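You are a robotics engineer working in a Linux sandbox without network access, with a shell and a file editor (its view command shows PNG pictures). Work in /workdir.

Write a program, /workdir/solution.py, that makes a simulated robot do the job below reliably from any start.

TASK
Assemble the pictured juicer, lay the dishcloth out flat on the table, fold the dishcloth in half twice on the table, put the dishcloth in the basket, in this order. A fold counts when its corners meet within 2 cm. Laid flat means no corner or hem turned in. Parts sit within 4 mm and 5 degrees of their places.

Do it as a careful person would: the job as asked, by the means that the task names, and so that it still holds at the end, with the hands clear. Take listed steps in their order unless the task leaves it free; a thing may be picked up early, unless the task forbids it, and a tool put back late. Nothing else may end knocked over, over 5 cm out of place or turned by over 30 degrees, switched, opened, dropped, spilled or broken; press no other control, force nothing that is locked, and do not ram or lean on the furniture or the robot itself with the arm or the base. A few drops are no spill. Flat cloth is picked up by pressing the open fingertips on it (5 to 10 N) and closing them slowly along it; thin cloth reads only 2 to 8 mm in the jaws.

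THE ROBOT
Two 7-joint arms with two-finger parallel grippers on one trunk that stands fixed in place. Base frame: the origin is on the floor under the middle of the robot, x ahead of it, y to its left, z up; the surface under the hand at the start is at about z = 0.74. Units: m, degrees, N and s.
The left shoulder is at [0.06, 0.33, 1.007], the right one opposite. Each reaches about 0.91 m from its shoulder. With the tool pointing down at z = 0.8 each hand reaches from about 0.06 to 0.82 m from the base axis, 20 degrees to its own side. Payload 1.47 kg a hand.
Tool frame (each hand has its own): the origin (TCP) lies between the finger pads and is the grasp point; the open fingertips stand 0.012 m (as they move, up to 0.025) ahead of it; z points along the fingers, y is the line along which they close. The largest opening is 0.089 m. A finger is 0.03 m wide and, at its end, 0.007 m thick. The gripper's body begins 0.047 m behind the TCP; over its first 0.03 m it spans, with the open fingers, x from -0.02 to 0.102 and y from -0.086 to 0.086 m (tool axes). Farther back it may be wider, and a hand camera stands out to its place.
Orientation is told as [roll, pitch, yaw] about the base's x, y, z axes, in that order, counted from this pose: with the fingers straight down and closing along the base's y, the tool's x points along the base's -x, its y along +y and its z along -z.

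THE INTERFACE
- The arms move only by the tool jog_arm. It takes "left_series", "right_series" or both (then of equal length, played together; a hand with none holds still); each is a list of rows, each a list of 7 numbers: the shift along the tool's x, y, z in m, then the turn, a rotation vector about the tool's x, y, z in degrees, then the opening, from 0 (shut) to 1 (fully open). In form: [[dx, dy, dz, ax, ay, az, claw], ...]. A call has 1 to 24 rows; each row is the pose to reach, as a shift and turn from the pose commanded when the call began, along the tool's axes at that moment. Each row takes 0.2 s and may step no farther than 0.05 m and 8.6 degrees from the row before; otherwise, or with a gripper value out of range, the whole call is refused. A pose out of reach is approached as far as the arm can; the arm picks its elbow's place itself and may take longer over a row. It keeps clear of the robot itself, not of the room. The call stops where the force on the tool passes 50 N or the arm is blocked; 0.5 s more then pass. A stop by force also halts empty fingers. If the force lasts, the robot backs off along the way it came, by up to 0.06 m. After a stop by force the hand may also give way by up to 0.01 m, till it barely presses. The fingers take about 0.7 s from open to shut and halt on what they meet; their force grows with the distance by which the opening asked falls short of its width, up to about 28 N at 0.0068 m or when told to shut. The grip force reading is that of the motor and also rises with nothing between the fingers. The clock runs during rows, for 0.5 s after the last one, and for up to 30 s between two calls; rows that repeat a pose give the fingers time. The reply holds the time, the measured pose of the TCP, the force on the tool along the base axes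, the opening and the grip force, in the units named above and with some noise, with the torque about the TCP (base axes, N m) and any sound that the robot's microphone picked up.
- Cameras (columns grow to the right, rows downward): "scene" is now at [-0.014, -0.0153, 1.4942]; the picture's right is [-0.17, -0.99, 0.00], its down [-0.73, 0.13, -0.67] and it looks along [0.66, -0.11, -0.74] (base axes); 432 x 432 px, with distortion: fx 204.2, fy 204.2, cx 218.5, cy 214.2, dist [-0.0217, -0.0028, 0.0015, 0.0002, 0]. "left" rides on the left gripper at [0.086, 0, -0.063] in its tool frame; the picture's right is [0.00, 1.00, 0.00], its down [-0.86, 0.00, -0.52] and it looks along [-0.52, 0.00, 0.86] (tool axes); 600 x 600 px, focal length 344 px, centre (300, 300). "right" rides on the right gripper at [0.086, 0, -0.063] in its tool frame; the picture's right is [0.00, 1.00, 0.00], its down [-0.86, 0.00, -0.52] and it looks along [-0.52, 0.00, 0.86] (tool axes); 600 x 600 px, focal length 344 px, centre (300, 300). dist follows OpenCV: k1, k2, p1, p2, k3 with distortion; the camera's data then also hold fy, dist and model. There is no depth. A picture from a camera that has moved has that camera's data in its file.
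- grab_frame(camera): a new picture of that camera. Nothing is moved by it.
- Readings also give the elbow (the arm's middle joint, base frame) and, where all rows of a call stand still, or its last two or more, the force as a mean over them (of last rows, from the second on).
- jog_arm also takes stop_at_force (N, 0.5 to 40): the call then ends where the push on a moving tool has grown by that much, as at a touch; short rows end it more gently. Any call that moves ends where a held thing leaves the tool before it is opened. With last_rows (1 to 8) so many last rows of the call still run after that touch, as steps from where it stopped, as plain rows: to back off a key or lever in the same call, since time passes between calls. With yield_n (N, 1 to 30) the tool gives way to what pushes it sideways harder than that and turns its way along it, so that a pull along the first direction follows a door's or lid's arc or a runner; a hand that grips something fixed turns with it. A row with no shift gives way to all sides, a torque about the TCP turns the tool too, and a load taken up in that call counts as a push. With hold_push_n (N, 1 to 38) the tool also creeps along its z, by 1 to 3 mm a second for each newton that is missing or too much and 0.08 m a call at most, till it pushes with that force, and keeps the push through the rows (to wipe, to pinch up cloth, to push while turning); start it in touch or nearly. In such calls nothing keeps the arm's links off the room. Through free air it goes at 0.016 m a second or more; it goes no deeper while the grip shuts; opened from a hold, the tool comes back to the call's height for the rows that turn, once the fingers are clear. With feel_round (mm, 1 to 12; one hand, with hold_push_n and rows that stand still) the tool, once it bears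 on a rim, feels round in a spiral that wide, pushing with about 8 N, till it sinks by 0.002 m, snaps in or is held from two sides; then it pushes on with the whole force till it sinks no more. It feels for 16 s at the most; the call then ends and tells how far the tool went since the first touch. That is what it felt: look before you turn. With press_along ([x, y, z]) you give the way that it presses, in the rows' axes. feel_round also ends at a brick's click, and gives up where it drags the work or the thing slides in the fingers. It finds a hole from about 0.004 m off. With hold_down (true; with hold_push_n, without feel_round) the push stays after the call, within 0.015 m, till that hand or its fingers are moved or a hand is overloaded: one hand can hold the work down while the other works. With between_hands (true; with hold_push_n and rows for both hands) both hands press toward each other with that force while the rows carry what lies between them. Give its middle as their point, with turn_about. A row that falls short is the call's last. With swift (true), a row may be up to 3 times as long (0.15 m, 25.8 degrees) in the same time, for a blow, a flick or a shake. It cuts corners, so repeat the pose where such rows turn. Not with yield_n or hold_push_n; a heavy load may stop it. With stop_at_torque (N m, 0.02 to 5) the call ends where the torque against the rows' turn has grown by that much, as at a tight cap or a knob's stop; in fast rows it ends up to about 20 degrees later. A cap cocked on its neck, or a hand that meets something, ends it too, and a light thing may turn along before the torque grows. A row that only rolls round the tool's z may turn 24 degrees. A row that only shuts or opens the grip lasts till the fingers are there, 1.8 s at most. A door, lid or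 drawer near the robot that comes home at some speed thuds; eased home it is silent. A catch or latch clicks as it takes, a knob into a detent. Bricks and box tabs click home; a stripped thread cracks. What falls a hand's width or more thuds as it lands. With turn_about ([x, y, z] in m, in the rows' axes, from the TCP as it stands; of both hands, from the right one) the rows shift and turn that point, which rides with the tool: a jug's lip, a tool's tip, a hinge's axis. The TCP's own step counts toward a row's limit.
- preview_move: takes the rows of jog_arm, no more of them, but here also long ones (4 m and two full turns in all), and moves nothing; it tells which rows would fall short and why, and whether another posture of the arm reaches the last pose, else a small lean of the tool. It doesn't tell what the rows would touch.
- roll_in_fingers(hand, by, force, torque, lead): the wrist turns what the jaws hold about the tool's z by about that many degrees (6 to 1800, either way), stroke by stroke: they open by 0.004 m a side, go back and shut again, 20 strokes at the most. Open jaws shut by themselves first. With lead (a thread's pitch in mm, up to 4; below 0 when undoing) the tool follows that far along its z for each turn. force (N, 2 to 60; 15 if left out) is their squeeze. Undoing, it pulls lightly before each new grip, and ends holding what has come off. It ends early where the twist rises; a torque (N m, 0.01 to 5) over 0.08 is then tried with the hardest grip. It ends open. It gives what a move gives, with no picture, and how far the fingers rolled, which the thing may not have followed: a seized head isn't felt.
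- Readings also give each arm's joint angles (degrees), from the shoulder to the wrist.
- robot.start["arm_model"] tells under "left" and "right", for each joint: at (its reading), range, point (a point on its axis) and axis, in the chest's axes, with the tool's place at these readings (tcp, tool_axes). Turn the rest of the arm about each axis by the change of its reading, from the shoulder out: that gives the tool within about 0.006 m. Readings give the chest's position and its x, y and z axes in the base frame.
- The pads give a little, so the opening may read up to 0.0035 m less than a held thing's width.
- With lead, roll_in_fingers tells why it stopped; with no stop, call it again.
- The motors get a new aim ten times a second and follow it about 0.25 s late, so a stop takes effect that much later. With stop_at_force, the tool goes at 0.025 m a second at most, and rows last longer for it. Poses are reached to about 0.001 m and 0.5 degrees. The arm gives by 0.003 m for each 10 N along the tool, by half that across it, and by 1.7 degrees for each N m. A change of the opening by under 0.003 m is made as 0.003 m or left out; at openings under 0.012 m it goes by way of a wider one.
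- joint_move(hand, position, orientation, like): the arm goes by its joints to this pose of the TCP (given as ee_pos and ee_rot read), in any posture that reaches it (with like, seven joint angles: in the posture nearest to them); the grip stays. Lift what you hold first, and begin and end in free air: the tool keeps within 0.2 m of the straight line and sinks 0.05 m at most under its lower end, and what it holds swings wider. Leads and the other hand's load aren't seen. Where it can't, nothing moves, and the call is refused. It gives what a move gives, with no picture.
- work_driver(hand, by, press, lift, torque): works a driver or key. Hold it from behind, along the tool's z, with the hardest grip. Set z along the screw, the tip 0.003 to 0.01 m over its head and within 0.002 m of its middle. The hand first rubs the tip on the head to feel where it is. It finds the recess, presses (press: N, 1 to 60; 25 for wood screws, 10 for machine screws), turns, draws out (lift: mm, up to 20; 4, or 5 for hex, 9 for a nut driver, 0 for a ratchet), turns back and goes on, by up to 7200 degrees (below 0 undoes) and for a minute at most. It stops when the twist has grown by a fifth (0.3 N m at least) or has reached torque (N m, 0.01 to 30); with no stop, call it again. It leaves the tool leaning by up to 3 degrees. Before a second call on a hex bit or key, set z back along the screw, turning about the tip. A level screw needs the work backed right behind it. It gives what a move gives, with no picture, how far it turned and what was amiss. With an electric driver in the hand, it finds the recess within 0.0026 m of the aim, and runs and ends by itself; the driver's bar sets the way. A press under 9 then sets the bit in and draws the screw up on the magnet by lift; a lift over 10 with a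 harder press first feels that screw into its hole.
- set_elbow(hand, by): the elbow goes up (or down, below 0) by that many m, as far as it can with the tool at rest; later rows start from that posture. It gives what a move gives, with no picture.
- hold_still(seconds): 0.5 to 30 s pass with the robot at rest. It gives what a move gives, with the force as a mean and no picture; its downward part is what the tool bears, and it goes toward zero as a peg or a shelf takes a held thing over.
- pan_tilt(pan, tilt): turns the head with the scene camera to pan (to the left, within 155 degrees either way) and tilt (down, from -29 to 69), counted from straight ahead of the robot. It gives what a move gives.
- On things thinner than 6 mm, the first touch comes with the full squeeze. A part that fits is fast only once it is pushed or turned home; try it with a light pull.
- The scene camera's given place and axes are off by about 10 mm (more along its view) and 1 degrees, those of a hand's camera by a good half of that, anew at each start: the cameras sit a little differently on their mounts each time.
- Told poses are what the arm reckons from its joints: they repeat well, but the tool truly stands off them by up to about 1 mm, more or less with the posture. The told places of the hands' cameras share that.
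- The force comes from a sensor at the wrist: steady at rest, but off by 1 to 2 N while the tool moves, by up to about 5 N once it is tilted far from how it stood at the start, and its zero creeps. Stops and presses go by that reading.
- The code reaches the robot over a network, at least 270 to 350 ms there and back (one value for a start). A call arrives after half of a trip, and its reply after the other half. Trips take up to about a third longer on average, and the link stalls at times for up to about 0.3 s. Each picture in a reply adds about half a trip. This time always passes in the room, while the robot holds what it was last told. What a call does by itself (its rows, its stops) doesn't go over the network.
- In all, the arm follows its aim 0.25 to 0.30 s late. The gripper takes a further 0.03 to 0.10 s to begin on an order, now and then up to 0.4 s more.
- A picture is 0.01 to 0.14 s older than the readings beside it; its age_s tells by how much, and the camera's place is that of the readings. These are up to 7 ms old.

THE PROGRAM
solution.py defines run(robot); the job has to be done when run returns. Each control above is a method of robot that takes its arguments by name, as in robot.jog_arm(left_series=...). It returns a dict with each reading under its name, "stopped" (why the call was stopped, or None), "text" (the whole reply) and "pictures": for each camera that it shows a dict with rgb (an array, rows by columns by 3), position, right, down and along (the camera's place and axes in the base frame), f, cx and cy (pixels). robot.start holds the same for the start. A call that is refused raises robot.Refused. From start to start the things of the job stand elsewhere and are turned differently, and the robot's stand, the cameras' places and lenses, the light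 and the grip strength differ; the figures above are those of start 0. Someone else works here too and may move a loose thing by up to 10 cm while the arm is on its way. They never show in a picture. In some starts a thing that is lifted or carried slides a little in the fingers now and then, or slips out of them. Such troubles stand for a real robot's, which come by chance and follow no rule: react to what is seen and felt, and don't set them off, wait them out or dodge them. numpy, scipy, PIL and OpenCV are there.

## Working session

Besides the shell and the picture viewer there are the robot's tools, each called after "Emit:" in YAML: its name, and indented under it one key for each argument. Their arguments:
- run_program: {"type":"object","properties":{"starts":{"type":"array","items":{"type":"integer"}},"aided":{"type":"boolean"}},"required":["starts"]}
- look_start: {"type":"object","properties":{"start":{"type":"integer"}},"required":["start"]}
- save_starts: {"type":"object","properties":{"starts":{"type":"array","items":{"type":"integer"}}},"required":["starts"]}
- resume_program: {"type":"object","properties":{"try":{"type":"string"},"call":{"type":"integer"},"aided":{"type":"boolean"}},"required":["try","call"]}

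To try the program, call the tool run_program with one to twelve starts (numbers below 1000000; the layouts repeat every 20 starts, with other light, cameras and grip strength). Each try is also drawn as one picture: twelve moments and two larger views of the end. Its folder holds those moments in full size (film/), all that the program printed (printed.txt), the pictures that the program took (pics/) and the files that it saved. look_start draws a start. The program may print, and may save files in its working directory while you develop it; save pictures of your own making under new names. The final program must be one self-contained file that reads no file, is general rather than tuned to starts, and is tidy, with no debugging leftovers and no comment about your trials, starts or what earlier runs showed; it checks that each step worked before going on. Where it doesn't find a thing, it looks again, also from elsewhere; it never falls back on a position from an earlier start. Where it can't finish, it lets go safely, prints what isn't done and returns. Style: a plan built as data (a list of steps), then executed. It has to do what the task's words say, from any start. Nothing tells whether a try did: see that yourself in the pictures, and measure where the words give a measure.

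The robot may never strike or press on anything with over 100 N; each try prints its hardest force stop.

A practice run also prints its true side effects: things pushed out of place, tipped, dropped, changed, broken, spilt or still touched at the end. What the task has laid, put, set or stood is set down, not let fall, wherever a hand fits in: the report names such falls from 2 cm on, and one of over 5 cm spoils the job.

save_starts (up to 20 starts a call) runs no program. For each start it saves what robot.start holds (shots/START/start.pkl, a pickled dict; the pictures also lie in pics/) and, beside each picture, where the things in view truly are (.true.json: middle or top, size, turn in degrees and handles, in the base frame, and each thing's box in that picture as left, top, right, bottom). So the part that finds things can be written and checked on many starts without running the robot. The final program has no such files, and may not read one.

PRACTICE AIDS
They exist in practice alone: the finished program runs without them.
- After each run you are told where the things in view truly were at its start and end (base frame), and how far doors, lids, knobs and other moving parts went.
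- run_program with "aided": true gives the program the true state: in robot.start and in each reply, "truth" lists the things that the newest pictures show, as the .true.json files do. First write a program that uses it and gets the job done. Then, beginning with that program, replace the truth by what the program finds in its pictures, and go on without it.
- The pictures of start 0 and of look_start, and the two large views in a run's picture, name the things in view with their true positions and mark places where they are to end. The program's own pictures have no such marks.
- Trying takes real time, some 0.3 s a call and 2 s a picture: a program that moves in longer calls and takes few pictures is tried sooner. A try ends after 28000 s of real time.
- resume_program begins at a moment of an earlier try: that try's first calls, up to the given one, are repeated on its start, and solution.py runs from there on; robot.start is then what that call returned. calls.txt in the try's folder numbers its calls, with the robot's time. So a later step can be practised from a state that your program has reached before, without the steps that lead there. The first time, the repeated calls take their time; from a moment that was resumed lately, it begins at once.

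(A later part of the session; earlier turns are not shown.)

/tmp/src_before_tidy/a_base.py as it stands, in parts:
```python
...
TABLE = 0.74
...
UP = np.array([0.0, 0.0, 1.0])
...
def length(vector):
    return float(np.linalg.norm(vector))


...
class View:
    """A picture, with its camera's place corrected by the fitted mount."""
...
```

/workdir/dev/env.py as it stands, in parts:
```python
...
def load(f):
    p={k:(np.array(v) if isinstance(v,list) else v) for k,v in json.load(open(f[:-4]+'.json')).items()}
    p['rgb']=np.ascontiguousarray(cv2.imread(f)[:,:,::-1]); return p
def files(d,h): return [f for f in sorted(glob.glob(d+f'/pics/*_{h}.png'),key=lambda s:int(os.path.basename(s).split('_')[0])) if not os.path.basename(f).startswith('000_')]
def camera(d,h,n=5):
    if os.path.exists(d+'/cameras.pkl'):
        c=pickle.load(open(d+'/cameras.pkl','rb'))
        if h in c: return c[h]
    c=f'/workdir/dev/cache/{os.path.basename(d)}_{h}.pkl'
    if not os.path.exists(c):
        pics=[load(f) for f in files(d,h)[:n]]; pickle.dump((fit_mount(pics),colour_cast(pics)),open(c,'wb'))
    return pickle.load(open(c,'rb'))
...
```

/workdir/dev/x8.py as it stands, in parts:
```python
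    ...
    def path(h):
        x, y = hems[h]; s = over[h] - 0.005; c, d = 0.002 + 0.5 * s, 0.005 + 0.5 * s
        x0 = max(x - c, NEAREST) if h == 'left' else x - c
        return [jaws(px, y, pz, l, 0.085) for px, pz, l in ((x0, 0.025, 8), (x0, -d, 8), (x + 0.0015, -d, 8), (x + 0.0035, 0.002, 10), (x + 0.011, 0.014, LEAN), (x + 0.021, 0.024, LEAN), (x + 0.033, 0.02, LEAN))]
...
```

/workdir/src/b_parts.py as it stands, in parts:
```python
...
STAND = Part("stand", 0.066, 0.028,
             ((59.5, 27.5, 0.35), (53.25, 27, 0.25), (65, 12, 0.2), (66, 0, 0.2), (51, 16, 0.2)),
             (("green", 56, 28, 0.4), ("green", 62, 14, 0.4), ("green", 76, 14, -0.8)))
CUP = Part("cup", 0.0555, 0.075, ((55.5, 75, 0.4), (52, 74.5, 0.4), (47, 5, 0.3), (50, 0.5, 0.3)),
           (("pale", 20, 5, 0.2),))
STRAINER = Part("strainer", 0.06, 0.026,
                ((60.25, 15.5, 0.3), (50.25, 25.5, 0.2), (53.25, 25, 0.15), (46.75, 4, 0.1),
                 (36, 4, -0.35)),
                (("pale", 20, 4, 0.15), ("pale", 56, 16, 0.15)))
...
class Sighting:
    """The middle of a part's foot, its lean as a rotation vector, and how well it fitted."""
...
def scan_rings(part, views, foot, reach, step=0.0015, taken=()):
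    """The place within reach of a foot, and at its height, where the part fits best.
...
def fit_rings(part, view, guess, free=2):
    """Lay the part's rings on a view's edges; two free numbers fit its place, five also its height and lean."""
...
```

View /workdir/v/m.png

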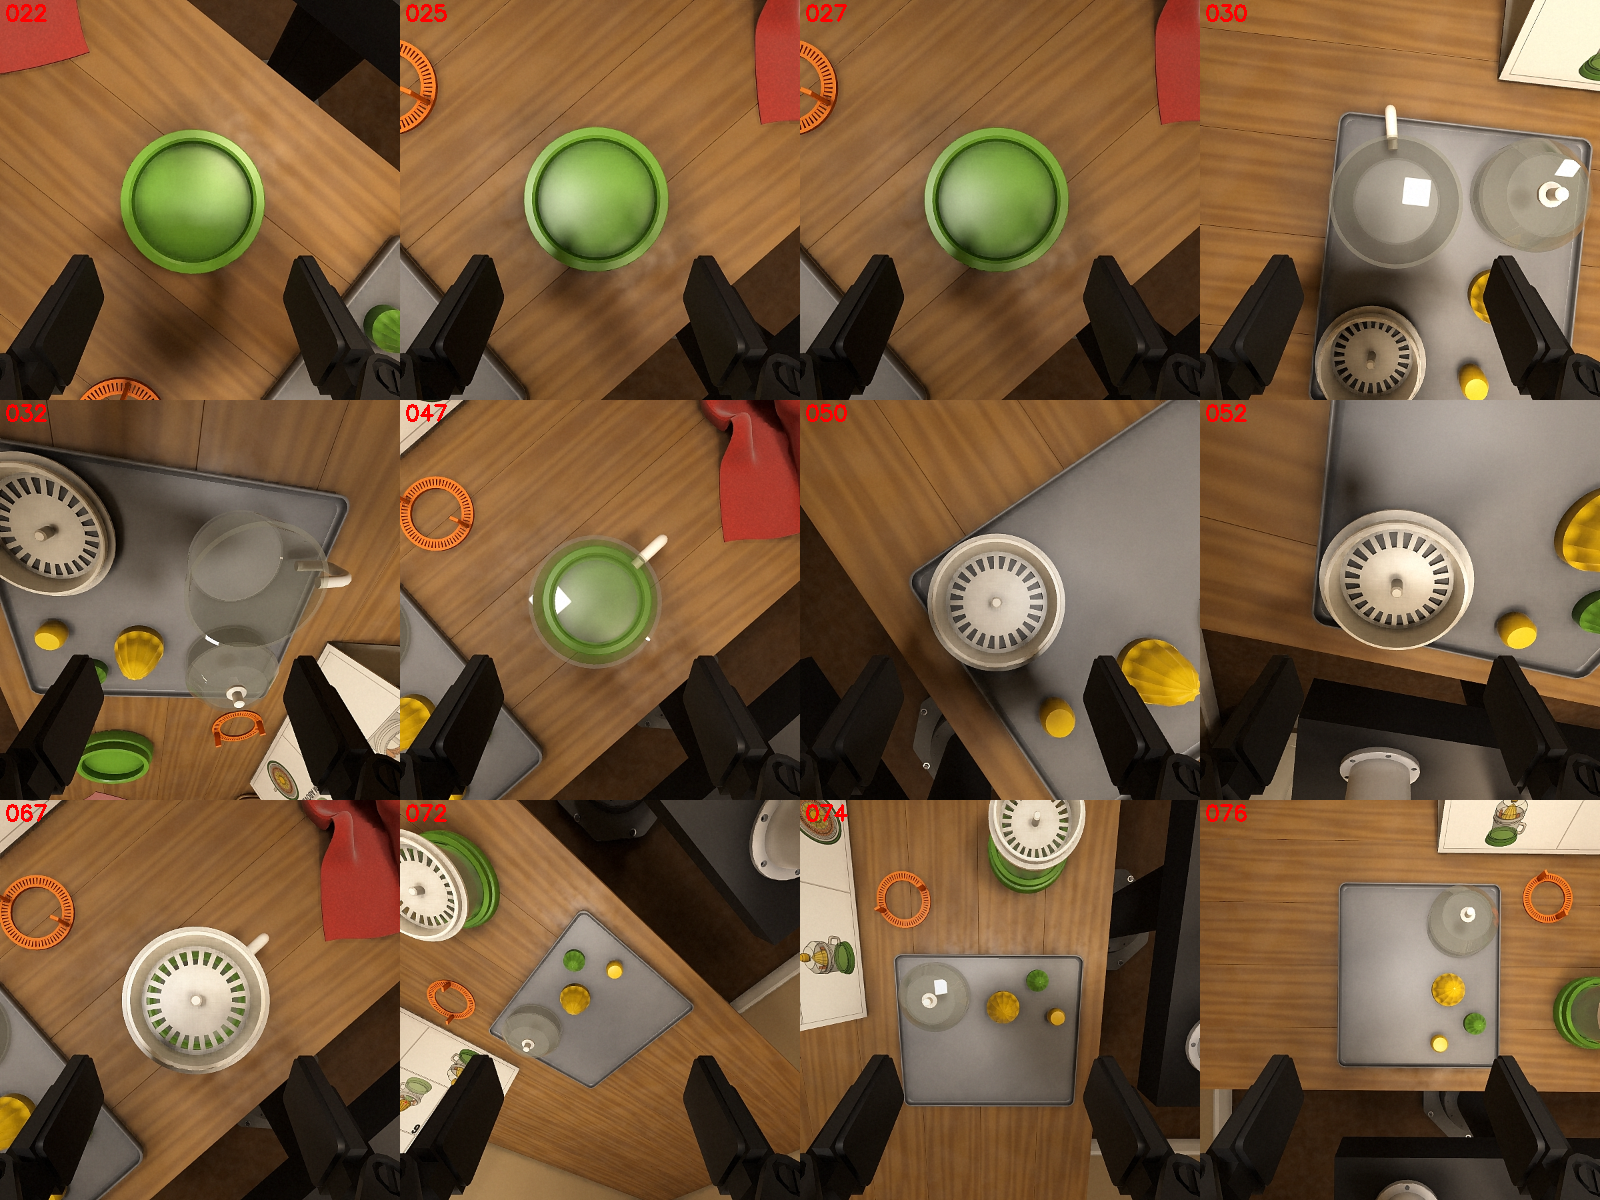

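```bash
cd /workdir && cat > dev/t183.py <<'E'
exec(open('/workdir/dev/env.py').read())
for d in ('/workdir/runs/066_start183','/workdir/runs/066_start223','/workdir/runs/064_start183'):
    F=files(d,'left'); cam=camera(d,'left'); cam=(cam[0].copy() if hasattr(cam[0],'copy') else cam[0],cam[1])
    V=[View(load(f),*cam) for f in F[:16]]
    # true up
    foot=np.array([0.431,0,TABLE]); terms=[];feet=[]
    for v in V[5:8]:
        s=fit_rings(STAND,v,scan_rings(STAND,[v],foot,0.008),3); terms.append(np.c_[np.eye(3,2),-v.axes]); feet.append(s.foot-foot); print('stand',s)
    terms, feet = np.vstack([*terms, 0.2 * np.eye(3, 5, 2)]), np.r_[np.ravel(feet), np.zeros(3)]
    a=np.linalg.lstsq(terms, feet)[0]; print(a, abs(terms@a-feet).max())
    if abs(terms@a-feet).max()<0.0015: cam[0][:3]+=a[2:]
    V=[View(load(f),*cam) for f in F[:16]]
    print([os.path.basename(f) for f in F[:16]])
    st=fit_rings(STAND,V[8],scan_rings(STAND,[V[8]],foot,0.008)); print('stand',st)
    g=st.foot+0.016*UP
    sc=scan_rings(CUP,[V[11]],g,0.012); c=fit_rings(CUP,V[11],sc); print('cup',sc,c)
    g=c.foot+0.063*UP
    print('tilt',fit_rings(STRAINER,V[14],Sighting(g),5))
    sc=scan_rings(STRAINER,[V[14]],g,0.012); s=fit_rings(STRAINER,V[14],sc); print('strainer',sc,s,length(s.foot-g))
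E
python3 dev/t183.py; sed -n '/^STAND/,/^PARTS/p' src/b_parts.py
```

```text
stand Sighting(foot=array([0.4315, 0.0006, 0.7408]), score=0.8181474555259228, tilt=(0.0, 0.0))
stand Sighting(foot=array([0.4305, 0.0009, 0.7411]), score=0.7940352774675082, tilt=(0.0, 0.0))
stand Sighting(foot=array([0.4308, 0.0003, 0.7408]), score=0.8190707693860619, tilt=(0.0, 0.0))
[-0.0001  0.0007 -0.0005  0.0002  0.0009] 0.0002472227807628159
['005_left.png', '007_left.png', '010_left.png', '012_left.png', '015_left.png', '018_left.png', '022_left.png', '025_left.png', '027_left.png', '030_left.png', '032_left.png', '047_left.png', '050_left.png', '052_left.png', '067_left.png', '072_left.png']
stand Sighting(foot=array([0.431 , 0.0009, 0.74  ]), score=0.8123239467800282, tilt=(0.0, 0.0))
cup Sighting(foot=array([0.4305, 0.0019, 0.756 ]), score=0.9546580910682678, tilt=(0.0, 0.0)) Sighting(foot=array([0.4308, 0.0023, 0.756 ]), score=0.9706545435752337, tilt=(0.0, 0.0))
tilt Sighting(foot=array([0.4312, 0.0022, 0.8184]), score=0.6233280864500959, tilt=(-0.3155347354931336, 0.04114817683953814))
strainer Sighting(foot=array([0.4318, 0.0033, 0.819 ]), score=0.8521041870117188, tilt=(0.0, 0.0)) Sighting(foot=array([0.4312, 0.0022, 0.819 ]), score=0.6124116732854821, tilt=(0.0, 0.0)) 0.0004349595044930517
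stand Sighting(foot=array([0.4308, 0.0013, 0.7379]), score=0.8674970805522756, tilt=(0.0, 0.0))
stand Sighting(foot=array([0.4293, 0.001 , 0.738 ]), score=0.839604987914961, tilt=(0.0, 0.0))
stand Sighting(foot=array([0.4301, 0.0012, 0.7377]), score=0.8528703647549215, tilt=(0.0, 0.0))
[-0.0009  0.0012 -0.0003  0.0004 -0.0021] 0.0004230388325616343
['006_left.png', '008_left.png', '011_left.png', '013_left.png', '016_left.png', '019_left.png', '023_left.png', '026_left.png', '028_left.png', '031_left.png', '033_left.png', '050_left.png', '053_left.png', '055_left.png', '071_left.png', '074_left.png']
stand Sighting(foot=array([0.4301, 0.0016, 0.74  ]), score=0.8595809859179994, tilt=(0.0, 0.0))
cup Sighting(foot=array([0.4296, 0.0011, 0.756 ]), score=0.9285293221473694, tilt=(0.0, 0.0)) Sighting(foot=array([0.4296, 0.0014, 0.756 ]), score=0.9405388207236359, tilt=(0.0, 0.0))
tilt Sighting(foot=array([0.4302, 0.0008, 0.8175]), score=0.732994660270264, tilt=(-0.295534889183667, 0.2802847155064948))
strainer Sighting(foot=array([0.4306, 0.0009, 0.819 ]), score=0.8872320652008057, tilt=(0.0, 0.0)) Sighting(foot=array([0.4302, 0.0008, 0.819 ]), score=0.7127848391937202, tilt=(0.0, 0.0)) 0.0008225985840178929
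stand Sighting(foot=array([0.4312, 0.0005, 0.7413]), score=0.8180963619255774, tilt=(0.0, 0.0))
stand Sighting(foot=array([0.4308, 0.001 , 0.7419]), score=0.7992615649713224, tilt=(0.0, 0.0))
stand Sighting(foot=array([0.4308, 0.0004, 0.7413]), score=0.8218723656118011, tilt=(0.0, 0.0))
[ 0.      0.0007 -0.0003 -0.      0.0015] 0.00043421287317645064
['005_left.png', '008_left.png', '010_left.png', '013_left.png', '015_left.png', '018_left.png', '022_left.png', '025_left.png', '027_left.png', '030_left.png', '032_left.png', '048_left.png', '051_left.png', '053_left.png', '068_left.png', '071_left.png']
stand Sighting(foot=array([0.431 , 0.0007, 0.74  ]), score=0.8208173822346234, tilt=(0.0, 0.0))
cup Sighting(foot=array([0.4305, 0.0017, 0.756 ]), score=0.9482473731040955, tilt=(0.0, 0.0)) Sighting(foot=array([0.4308, 0.002 , 0.756 ]), score=0.962276491415074, tilt=(0.0, 0.0))
tilt Sighting(foot=array([0.4314, 0.0012, 0.8185]), score=0.6348188596365847, tilt=(0.19343834170066782, -0.4718138397093793))
strainer Sighting(foot=array([0.4318, 0.0015, 0.819 ]), score=0.865007758140564, tilt=(0.0, 0.0)) Sighting(foot=array([0.4314, 0.0012, 0.819 ]), score=0.6286947004291237, tilt=(0.0, 0.0)) 0.0010174061428696154
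STAND = Part("stand", 0.066, 0.028,
             ((59.5, 27.5, 0.35), (53.25, 27, 0.25), (65, 12, 0.2), (66, 0, 0.2), (51, 16, 0.2)),
             (("green", 56, 28, 0.4), ("green", 62, 14, 0.4), ("green", 76, 14, -0.8)))
CUP = Part("cup", 0.0555, 0.075, ((55.5, 75, 0.4), (52, 74.5, 0.4), (47, 5, 0.3), (50, 0.5, 0.3)),
           (("pale", 20, 5, 0.2),))
STRAINER = Part("strainer", 0.06, 0.026,
                ((60.25, 15.5, 0.3), (50.25, 25.5, 0.2), (53.25, 25, 0.15), (46.75, 4, 0.1),
                 (36, 4, -0.35)),
                (("pale", 20, 4, 0.15), ("pale", 56, 16, 0.15)))
SIEVE = Part("sieve", 0.045, 0.026, ((45.25, 2, 0.45), (31, 2.5, 0.45), (38.25, 3, -0.1)),
             (("orange", 32.5, 2, 0.3), ("orange", 43.5, 2, 0.3), ("orange", 20, 2, -0.3),
              ("orange", 54, 2, -0.3)))
LIME = Part("lime cone", 0.019, 0.034, ((19.25, 8, 0.8), (8, 26.5, 0.1), (2, 33.5, 0.1)),
            (("green", 14, 15, 0.4), ("green", 3, 30, 0.2), ("green", 27, 8, -0.6)))
LEMON = Part("lemon cone", 0.029, 0.054, ((29, 10, 0.85), (2, 54, 0.15)),
             (("yellow", 23, 20, 0.4), ("yellow", 8, 42, 0.2), ("yellow", 39, 8, -0.6)))
DOME = Part("dome", 0.0595, 0.069,
            ((59, 30.5, 0.35), (39.75, 51, 0.3), (12, 54, 0.4), (5, 68.5, 0.2)),
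            (("pale", 25, 51, 0.2),))
GRIP = Part("grip", 0.0145, 0.023, ((15, 15, 0.45), (12.25, 22, 0.55)),
            (("yellow", 10, 23, 0.6), ("yellow", 23, 15, -0.6)))
PARTS = (STAND, LEMON, SIEVE, LIME, GRIP, STRAINER, DOME, CUP)
```

```bash
cd /workdir && ls runs/066_start221 runs/066_start221/film | head -40; cat runs/066_start221/printed.txt; python3 dev/ulooks.py 66 221
```

```text
runs/066_start221:
calls.txt
film
film.png
pics
printed.txt
solution.py

runs/066_start221/film:
00_0s.png
01_91s.png
02_149s.png
03_312s.png
04_600s.png
05_923s.png
06_1142s.png
07_1562s.png
08_2139s.png
09_2771s.png
10_3072s.png
11_3447s.png
could not put the dishcloth in the basket: a hand is held up with the dishcloth
could not put the dishcloth in the basket: a hand is held up with the dishcloth
could not lay the dishcloth out flat: the dishcloth does not lie flat
could not lay the dishcloth out flat: the dishcloth does not lie flat
could not lay the dishcloth out flat: the dishcloth does not lie flat
could not lay the dishcloth out flat: the dishcloth does not lie flat
could not lay the dishcloth out flat: the dishcloth does not lie flat
could not lay the dishcloth out flat: the dishcloth does not lie flat
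could not lay the dishcloth out flat: the dishcloth does not lie flat
not done: lay the dishcloth out flat; fold the dishcloth once; turn the dishcloth to the table's edge; fold the dishcloth again; put the dishcloth in the basket; slide the basket back; take the hands clear
205 0.42 [ 0.512 -0.262] sides [223. 258. 150. 260.] cuts [14. 24.  1.  5.] askew -34 [[0.445, -0.098], [0.354, -0.301], [0.601, -0.374], [0.664, -0.238]]
257 0.92 [ 0.454 -0.252] sides [383. 272. 375. 288.] cuts [2. 1. 4. 1.] askew -0 [[0.319, -0.062], [0.333, -0.445], [0.605, -0.442], [0.607, -0.068]]
293 0.99 [ 0.491 -0.243] sides [402. 294. 369. 298.] cuts [12.  2.  3. 18.] askew 0 [[0.342, -0.036], [0.347, -0.439], [0.641, -0.441], [0.638, -0.071]]
326 0.98 [ 0.497 -0.244] sides [396. 299. 396. 283.] cuts [ 5. 11.  4. 18.] askew -0 [[0.36, -0.045], [0.346, -0.44], [0.645, -0.444], [0.643, -0.047]]
346 1.00 [ 0.501 -0.24 ] sides [396. 294. 397. 293.] cuts [ 4.  2.  3. 15.] askew -1 [[0.355, -0.04], [0.352, -0.436], [0.646, -0.44], [0.649, -0.043]]
378 0.93 [ 0.462 -0.224] sides [389. 314. 397. 246.] cuts [ 4. 17.  5.  7.] askew 10 [[0.326, -0.058], [0.335, -0.447], [0.645, -0.393], [0.566, -0.004]]
414 0.98 [ 0.495 -0.249] sides [385. 293. 397. 295.] cuts [3. 2. 4. 9.] askew 0 [[0.347, -0.056], [0.349, -0.441], [0.642, -0.447], [0.642, -0.05]]
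430 0.99 [ 0.495 -0.249] sides [386. 293. 397. 295.] cuts [4. 3. 4. 6.] askew 0 [[0.348, -0.056], [0.348, -0.442], [0.642, -0.448], [0.642, -0.05]]
459 0.99 [ 0.491 -0.232] sides [394. 295. 392. 296.] cuts [9. 2. 4. 3.] askew 0 [[0.342, -0.036], [0.346, -0.431], [0.641, -0.427], [0.638, -0.035]]
475 0.99 [ 0.492 -0.232] sides [395. 295. 392. 294.] cuts [5. 3. 4. 3.] askew 0 [[0.344, -0.036], [0.346, -0.431], [0.641, -0.427], [0.638, -0.035]]
495 0.50 [ 0.469 -0.231] sides [389. 148. 400. 147.] cuts [2. 1. 4. 6.] askew -0 [[0.397, -0.037], [0.396, -0.426], [0.543, -0.43], [0.543, -0.031]]
507 0.42 [ 0.46  -0.464] sides [142. 414. 156. 294.] cuts [ 1. 30. 20.  1.] askew 42 [[0.317, -0.508], [0.337, -0.648], [0.656, -0.384], [0.525, -0.3]]
520 0.46 [ 0.514 -0.544] sides [144. 370. 147. 373.] cuts [1. 3. 3. 1.] askew 1 [[0.327, -0.477], [0.329, -0.621], [0.699, -0.614], [0.699, -0.467]]
525 0.50 [ 0.526 -0.544] sides [146. 398. 147. 393.] cuts [2. 4. 6. 2.] askew 1 [[0.326, -0.476], [0.328, -0.621], [0.727, -0.613], [0.719, -0.466]]
545 0.25 [ 0.611 -0.543] sides [150. 199. 147. 201.] cuts [2. 4. 2. 3.] askew 2 [[0.508, -0.471], [0.512, -0.621], [0.711, -0.613], [0.709, -0.466]]
588 0.14
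594 0.13 [ 0.565 -0.394] sides [152.  73. 153. 132.] cuts [ 3.  2.  2. 23.] askew 38 [[0.467, -0.37], [0.565, -0.485], [0.626, -0.444], [0.578, -0.299]]
632 0.27 [ 0.52  -0.106] sides [198. 150. 252. 141.] cuts [ 3.  8. 11. 32.] askew 21 [[0.432, -0.054], [0.492, -0.244], [0.634, -0.196], [0.539, 0.037]]
667 0.27 [ 0.418 -0.093] sides [201. 227.  89. 292.] cuts [37.  7.  4. 15.] askew 26 [[0.249, -0.042], [0.346, -0.219], [0.548, -0.116], [0.541, -0.027]]
703 0.27 [ 0.447 -0.113] sides [137. 243. 135. 228.] cuts [ 0.  1.  5. 12.] askew 5 [[0.324, -0.061], [0.333, -0.197], [0.576, -0.174], [0.551, -0.042]]
740 0.26 [ 0.441 -0.1  ] sides [117. 245. 156. 209.] cuts [ 0.  3. 12.  9.] askew 4 [[0.325, -0.065], [0.329, -0.182], [0.574, -0.169], [0.529, -0.019]]
765 0.26
800 0.50
835 0.88 [ 0.488 -0.242] sides [382. 289. 389. 240.] cuts [2. 4. 8. 1.] askew 2 [[0.348, -0.059], [0.346, -0.441], [0.635, -0.431], [0.588, -0.045]]
871 0.85 [ 0.451 -0.247] sides [391. 292. 389. 222.] cuts [ 2. 14.  4.  6.] askew 1 [[0.361, -0.058], [0.311, -0.445], [0.603, -0.44], [0.583, -0.051]]
907 0.79 [ 0.47  -0.234] sides [397. 239. 374. 239.] cuts [4. 1. 3. 2.] askew 6 [[0.33, -0.047], [0.372, -0.442], [0.61, -0.419], [0.57, -0.047]]
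941 0.98 [ 0.492 -0.243] sides [391. 295. 393. 295.] cuts [19.  2.  5.  5.] askew 1 [[0.344, -0.049], [0.345, -0.44], [0.64, -0.438], [0.639, -0.045]]
957 1.00 [ 0.487 -0.239] sides [393. 294. 394. 295.] cuts [3. 1. 6. 5.] askew 1 [[0.339, -0.043], [0.343, -0.436], [0.637, -0.434], [0.635, -0.04]]
976 0.50 [ 0.466 -0.237] sides [389. 147. 398. 148.] cuts [3. 1. 5. 8.] askew 0 [[0.392, -0.043], [0.395, -0.431], [0.542, -0.435], [0.54, -0.036]]
988 0.41 [ 0.463 -0.466] sides [142. 413. 156. 295.] cuts [ 1. 28. 21.  1.] askew 40 [[0.316, -0.506], [0.337, -0.646], [0.662, -0.391], [0.532, -0.305]]
1000 0.46 [ 0.516 -0.544] sides [141. 372. 146. 375.] cuts [1. 2. 5. 0.] askew 2 [[0.327, -0.478], [0.33, -0.62], [0.702, -0.615], [0.702, -0.469]]
1005 0.49 [ 0.526 -0.543] sides [143. 399. 147. 393.] cuts [0. 3. 6. 3.] askew 1 [[0.326, -0.478], [0.329, -0.62], [0.728, -0.614], [0.719, -0.467]]
1025 0.25 [ 0.61  -0.545] sides [148. 200. 147. 198.] cuts [2. 4. 3. 3.] askew 3 [[0.507, -0.476], [0.513, -0.624], [0.713, -0.613], [0.705, -0.466]]
1068 0.13
1073 0.13
1111 0.22 [ 0.5   -0.098] sides [217. 144. 157. 158.] cuts [15.  9. 14.  5.] askew -26 [[0.482, 0.05], [0.396, -0.149], [0.518, -0.225], [0.574, -0.078]]
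1148 0.42
1180 0.47
1214 0.38
1219 0.40
1262 0.38 [ 0.521 -0.113] sides [358. 111. 194. 269.] cuts [11. 19.  6.  2.] askew 37 [[0.324, -0.025], [0.547, -0.305], [0.641, -0.245], [0.591, -0.057]]
1303 0.40
1338 0.62 [ 0.431 -0.195] sides [297. 187. 339. 267.] cuts [15.  5. 12.  8.] askew -11 [[0.346, -0.018], [0.323, -0.314], [0.493, -0.391], [0.608, -0.073]]
1371 0.61 [ 0.485 -0.256] sides [339. 234. 214. 287.] cuts [ 9. 27.  2. 13.] askew -13 [[0.389, -0.08], [0.37, -0.419], [0.583, -0.324], [0.672, -0.129]]
1395 0.50 [ 0.461 -0.23 ] sides [398. 183. 331. 124.] cuts [13. 31. 10.  2.] askew 7 [[0.405, -0.056], [0.38, -0.454], [0.538, -0.361], [0.526, -0.03]]
1433 0.47 [ 0.463 -0.271] sides [269. 205. 285. 199.] cuts [18.  4.  1.  9.] askew -6 [[0.369, -0.163], [0.352, -0.431], [0.553, -0.397], [0.561, -0.112]]
1465 0.83 [ 0.506 -0.245] sides [375. 259. 390. 247.] cuts [3. 1. 7. 9.] askew 2 [[0.376, -0.065], [0.385, -0.44], [0.644, -0.439], [0.622, -0.049]]
```

```bash
cd /workdir && for d in 066_start183 066_start223 064_start183; do sed -n 38,56p runs/$d/calls.txt | tr '\n' ';'; echo; done; sed -n '/^class Body/,$p' src/a_base.py
```

```text
38 89.1 s grab_frame;39 92.8 s jog_arm;40 93.1 s grab_frame;41 94.9 s jog_arm;42 96.9 s jog_arm;43 99.8 s jog_arm;44 101.3 s jog_arm;45 106.2 s jog_arm;46 108.1 s jog_arm;47 109.3 s joint_move;48 110.8 s jog_arm;49 112.2 s jog_arm;50 115.7 s jog_arm;51 116.0 s grab_frame;52 117.3 s joint_move;53 119.5 s jog_arm;54 122.8 s joint_move;55 123.2 s grab_frame;56 125.0 s joint_move;
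38 84.3 s grab_frame;39 89.9 s jog_arm;40 90.3 s grab_frame;41 93.9 s jog_arm;42 94.3 s grab_frame;43 96.0 s jog_arm;44 97.3 s jog_arm;45 99.2 s jog_arm;46 101.5 s jog_arm;47 103.0 s jog_arm;48 107.9 s jog_arm;49 109.1 s jog_arm;50 112.8 s jog_arm;51 114.5 s jog_arm;52 115.5 s jog_arm;53 119.0 s jog_arm;54 119.4 s grab_frame;55 122.2 s jog_arm;56 122.6 s grab_frame;
38 91.8 s grab_frame;39 95.5 s jog_arm;40 95.8 s grab_frame;41 97.6 s jog_arm;42 99.6 s jog_arm;43 102.3 s jog_arm;44 103.8 s jog_arm;45 108.8 s jog_arm;46 110.1 s jog_arm;47 113.9 s jog_arm;48 116.0 s jog_arm;49 117.1 s jog_arm;50 120.6 s jog_arm;51 121.0 s grab_frame;52 123.8 s jog_arm;53 124.1 s grab_frame;54 130.2 s jog_arm;55 131.4 s jog_arm;56 131.7 s grab_frame;
class Body:
    """The robot, moved by poses in the base frame."""

    def __init__(self, robot):
        self.robot, self.reading = robot, robot.start
        self.arms = {hand: Arm(robot.start, hand) for hand in HANDS}
        self.opening = {hand: self.width(hand) for hand in HANDS}
        self.aim = {hand: self.tool(hand) for hand in HANDS}
        self.cameras = {}

    def tool(self, hand):
        """The measured pose, with its yaw counted along the wrist's range."""
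        arm = self.arms[hand]
        axes = Rotation.from_euler("xyz", self.reading[hand + "_ee_rot"], degrees=True).as_matrix()
        tool = pose_of(np.array(self.reading[hand + "_ee_pos"], float), axes @ FINGERS_DOWN)
        rough = arm.heading(tool) + 180 + arm.sign * self.reading[hand + "_joint angles"][6]
        tool[5] = rough + wrap(tool[5] - rough)
        return tool

    def width(self, hand):
        return self.reading[hand + "_grip_width"]

    def force(self, hand):
        return np.array(self.reading.get(hand + "_mean force", self.reading[hand + "_wrist_force"]))

    def heard_click(self):
        return any(sound in str(self.reading.get("heard")) for sound in ("snap", "click"))

    def reaches(self, hand, *tools):
        arm = self.arms[hand]
        return all(abs(arm.roll(tool)) < 165 and arm.solve(tool, 4.0) is not None for tool in tools)

    def rows(self, ways, step):
        """Cut the ways into rows that the hands play together."""
        rows = {hand: [np.r_[self.aim[hand], self.opening[hand]]] for hand in ways}
        for goals in zip(*ways.values()):
            spans = {}
            for hand, goal in zip(ways, goals):
                arm, last = self.arms[hand], rows[hand][-1]
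                span = np.r_[goal, last[6]][:7] - last
                span[5] = wrap(span[5])
                if abs(span[5]) > 20:
                    span[5] = arm.heading(goal) + 180 + arm.roll(goal) - last[5]
                spans[hand] = span
            count = max(math.ceil(max(length(span[:3]) / step, (length(span[3:5]) + abs(span[5])) / 8.4, 1))
                        for span in spans.values())
            for hand, span in spans.items():
                rows[hand] += list(np.linspace(rows[hand][-1], rows[hand][-1] + span, count + 1)[1:])
        return {hand: series[1:] for hand, series in rows.items()}

    def follow(self, ways, step=0.04, wait=0, **options):
        """Lead the hands through equally many poses each; tell whether they were stopped.

        A seventh number in a pose is the opening to reach with it.
        """
        rows = {hand: series + series[-1:] * wait for hand, series in self.rows(ways, step).items()}
        for first in range(0, max(map(len, rows.values())), 24):
            series = {}
            for hand in ways:
                base, axes = self.aim[hand], axes_of(self.aim[hand])
                series[hand + "_series"] = [
                    [*((row[:3] - base[:3]) @ axes).tolist(),
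                     *Rotation.from_matrix(axes.T @ axes_of(row)).as_rotvec(degrees=True).tolist(),
                     float(np.clip(row[6] / FULL_OPENING, 0, 1))] for row in rows[hand][first:first + 24]]
            self.reading = self.robot.jog_arm(**series, **options)
            for hand in ways:
                self.note_end(hand, rows[hand][first:first + 24], options)
            if self.halted():
                break
        return self.halted()

    def halted(self):
        return bool(self.reading["stopped"]) or "out of reach" in self.reading["text"]

    def note_end(self, hand, rows, options=()):
        """Keep track of the commanded pose, which the next call's rows count from."""
        tool, end = self.tool(hand), rows[-1].copy()
        if self.halted():
            way = np.array([np.r_[self.aim[hand], self.opening[hand]], *rows])
            way = np.linspace(way[:-1], way[1:], 50, axis=1).reshape(-1, 7)[::-1]
            end = way[np.argmin(np.linalg.norm((way[:, :6] - tool) * [1, 1, 1, 0.001, 0.001, 0.001], axis=1))]
        unloaded = tool[:3] - 0.0003 * self.force(hand) * (length(self.force(hand)) > 3)
        if "feel_round" in options:
            end[:3] = unloaded
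        elif "hold_push_n" in options:
            along = axes_of(self.aim[hand]) @ options.get("press_along", UP)
            end[:3] += along * (along @ (unloaded - end[:3]))
        if length(end[:3] - unloaded) > 0.004 or length(end[3:6] - tool[3:]) > 3:
            end[:6] = np.r_[unloaded, tool[3:]]
        self.aim[hand], self.opening[hand] = end[:6], end[6]

    def move(self, hand, *goals, **options):
        return self.follow({hand: goals}, **options)

    def settle(self, hand, goal):
        """Go to a pose in free air and take up what is left of the miss."""
        self.move(hand, goal, wait=1)
        for _ in range(2):
            miss = self.tool(hand)[:3] - goal[:3]
            if length(miss) < 0.0009:
                break
            self.aim[hand][:3] += 0.7 * miss
            self.move(hand, goal, wait=1)

    def grip(self, hand, opening, rows=1):
        openings = np.linspace(self.opening[hand], opening, rows + 1)[1:]
        self.move(hand, *(np.r_[self.aim[hand], each] for each in openings), wait=2)

    def rise(self, hand, z=HIGH):
        """Take a hand straight up; if it sticks while still low, try farther out or nearer to the table's middle."""
        outward, onward = (0, 0.04 * self.arms[hand].sign), (math.copysign(0.04, 0.4 - self.aim[hand][0]), 0)
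        for aside in ((0, 0), outward, onward, outward, onward):
            tool = shifted(self.aim[hand], aside)
            if tool[2] < z - 0.01:
                self.move(hand, tool, *(self.arms[hand].nearest(at_height(tool, each))
                                        for each in (min(z, tool[2] + 0.05), z)))
            if self.aim[hand][2] > min(z, CLEAR) - 0.01:
                return
        raise Trouble(f"the {hand} hand cannot rise")

    def swing(self, hand, goal, elbow_out=0.0):
        """Go by the joints, high above the table, into the posture with the elbow up."""
        self.rise(hand, min(HIGH, goal[2]))
        angles = self.arms[hand].solve(goal, elbow_out=elbow_out)
        if angles is None:
            raise Trouble(f"the {hand} hand cannot reach a pose")
        told = Rotation.from_matrix(axes_of(goal) @ FINGERS_DOWN).as_euler("xyz", degrees=True)
        try:
            self.reading = self.robot.joint_move(hand=hand, position=goal[:3].tolist(),
                                                 orientation=told.tolist(), like=angles.tolist())
        except self.robot.Refused:
            self.move(hand, goal)
        else:
            self.aim[hand] = self.tool(hand)
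            self.note_end(hand, [np.r_[goal[:5], self.aim[hand][5] + wrap(goal[5] - self.aim[hand][5]),
                                       self.opening[hand]]])

    def travel(self, hand, goal, level, opening=None):
        """Take a hand to a pose by way of a height that clears what is in between."""
        arm = self.arms[hand]
        start, end = (arm.nearest(at_height(tool, max(level, tool[2]))) for tool in (self.aim[hand], goal))
        way = [start, start] if self.aim[hand][2] < level - 0.005 else []
        way += arm.arc(start, end)
        way[-1] = np.r_[end, self.opening[hand] if opening is None else opening]
        if self.move(hand, *way, goal):
            self.swing(hand, arm.nearest(at_height(goal, max(goal[2], level + 0.08))))
            if self.move(hand, np.r_[goal, way[-1][6]]):
                raise Trouble(f"the {hand} hand is held up on its way")

    def park(self, hand):
        """Take a hand up, away from the other one and out to its own side."""
        arm = self.arms[hand]
        self.rise(hand)
        if length(self.aim["left"][:3] - self.aim["right"][:3]) < 0.45:
            self.move(hand, arm.nearest(shifted(self.aim[hand], (0, 0.15 * arm.sign))))
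        self.swing(hand, pose((0.3, 0.55 * arm.sign), HIGH, 180))

    def picture(self, camera):
        return self.robot.grab_frame(camera=camera)["pictures"][camera]

    def look(self, hand):
        return View(self.picture(hand), *self.cameras[hand], self.width(hand))

    def survey(self, hand, viewpoints):
        """Pictures from several poses; the first survey also calibrates the camera."""
        pictures = []
        for tool in viewpoints:
            self.swing(hand, tool)
            if self.opening[hand] < FULL_OPENING - 0.004:
                self.grip(hand, FULL_OPENING)
            if self.width(hand) < FULL_OPENING / 2:
                raise Trouble(f"the {hand} hand's fingers do not open")
            pictures.append(self.picture(hand))
        if hand not in self.cameras:
            self.cameras[hand] = fit_mount(pictures), colour_cast(pictures)
        return [View(picture, *self.cameras[hand]) for picture in pictures]
```

```bash
cd /workdir && python3 - <<'E'
import cv2,glob,numpy as np,json,os
F=sorted(glob.glob('/workdir/runs/066_start221/pics/*_right.png'),key=lambda f:int(os.path.basename(f).split('_')[0]))
G=[f for f in F if 540<int(os.path.basename(f).split('_')[0])<600]
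ims=[]
for f in G:
    j=json.load(open(f[:-4]+'.json')); print(os.path.basename(f), j.get('time_s'), np.round(j['position'],3))
    im=cv2.resize(cv2.imread(f),(400,400)); cv2.putText(im,f.split('/')[-1][:4],(5,20),0,.7,(0,0,255),2); ims.append(im)
while len(ims)%4: ims.append(ims[0]*0)
cv2.imwrite('/workdir/v/m.png',np.vstack([np.hstack(ims[i:i+4]) for i in range(0,len(ims),4)]))
E
awk '$2>1020 && $2<1300' runs/066_start221/calls.txt | tr '\n' ';'
```

```text
543_right.png None [ 0.624 -0.624  1.185]
545_right.png None [ 0.742 -0.464  1.135]
547_right.png None [ 0.608 -0.63   0.911]
555_right.png None [ 0.799 -0.366  1.195]
557_right.png None [ 0.76  -0.206  1.186]
569_right.png None [ 0.798 -0.367  1.194]
571_right.png None [ 0.76  -0.207  1.186]
586_right.png None [ 0.63  -0.625  1.185]
588_right.png None [ 0.747 -0.466  1.135]
592_right.png None [ 0.58  -0.465  1.184]
594_right.png None [ 0.698 -0.306  1.134]
597_right.png None [ 0.662 -0.365  1.194]
599_right.png None [ 0.623 -0.205  1.185]
432 1023.1 s jog_arm;433 1024.8 s jog_arm;434 1028.3 s jog_arm;435 1031.6 s joint_move;436 1034.3 s jog_arm;437 1036.9 s joint_move;438 1038.8 s jog_arm;439 1039.2 s grab_frame;440 1042.0 s joint_move;441 1042.4 s grab_frame;442 1046.6 s jog_arm;443 1047.0 s grab_frame;444 1048.9 s jog_arm;445 1051.8 s jog_arm;446 1057.5 s jog_arm;447 1058.9 s jog_arm;448 1061.6 s jog_arm;449 1064.7 s joint_move;450 1066.4 s jog_arm;451 1066.8 s grab_frame;452 1068.8 s joint_move;453 1069.1 s grab_frame;454 1072.4 s jog_arm;455 1072.7 s grab_frame;456 1074.7 s jog_arm;457 1077.6 s jog_arm;458 1081.7 s jog_arm;459 1083.0 s jog_arm;460 1086.5 s jog_arm;461 1089.7 s joint_move;462 1091.6 s jog_arm;463 1092.0 s grab_frame;464 1094.0 s joint_move;465 1094.4 s grab_frame;466 1096.5 s jog_arm;467 1098.3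 s joint_move;468 1098.7 s grab_frame;469 1100.5 s joint_move;470 1100.8 s grab_frame;471 1105.2 s jog_arm;472 1105.6 s grab_frame;473 1108.4 s jog_arm;474 1111.3 s jog_arm;475 1113.8 s jog_arm;476 1115.2 s jog_arm;477 1118.7 s jog_arm;478 1122.6 s jog_arm;479 1126.2 s jog_arm;480 1131.9 s jog_arm;481 1134.9 s jog_arm;482 1137.8 s jog_arm;483 1138.9 s jog_arm;484 1142.0 s jog_arm;485 1145.1 s joint_move;486 1147.0 s jog_arm;487 1147.5 s grab_frame;488 1149.3 s joint_move;489 1149.7 s grab_frame;490 1154.3 s jog_arm;491 1154.6 s grab_frame;492 1156.6 s jog_arm;493 1159.5 s jog_arm;494 1165.3 s jog_arm;495 1166.5 s jog_arm;496 1169.3 s jog_arm;497 1171.6 s joint_move;498 1173.6 s jog_arm;499 1173.9 s grab_frame;500 1175.9 s joint_move;501 1176.2 s grab_frame;502 1183.2 s jog_arm;503 1188.1 s jog_arm;504 1191.1 s jog_arm;505 1196.8 s jog_arm;506 1197.9 s jog_arm;507 1200.6 s jog_arm;508 1201.9 s jog_arm;509 1204.7 s jog_arm;510 1208.0 s joint_move;511 1210.1 s jog_arm;512 1210.5 s grab_frame;513 1212.4 s joint_move;514 1212.8 s grab_frame;515 1218.5 s jog_arm;516 1222.5 s jog_arm;517 1226.0 s jog_arm;518 1231.8 s jog_arm;519 1236.1 s jog_arm;520 1238.6 s jog_arm;521 1239.7 s joint_move;522 1241.7 s jog_arm;523 1244.6 s jog_arm;524 1247.5 s jog_arm;525 1249.0 s jog_arm;526 1252.0 s jog_arm;527 1258.0 s joint_move;528 1259.9 s jog_arm;529 1260.3 s grab_frame;530 1263.0 s joint_move;531 1263.4 s grab_frame;532 1266.2 s jog_arm;533 1268.5 s joint_move;534 1268.9 s grab_frame;535 1271.6 s joint_move;536 1272.0 s grab_frame;537 1274.9 s jog_arm;538 1277.2 s joint_move;539 1277.6 s grab_frame;540 1279.8 s joint_move;541 1280.2 s grab_frame;542 1286.6 s jog_arm;543 1290.7 s jog_arm;544 1293.4 s jog_arm;545 1299.1 s jog_arm;
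```

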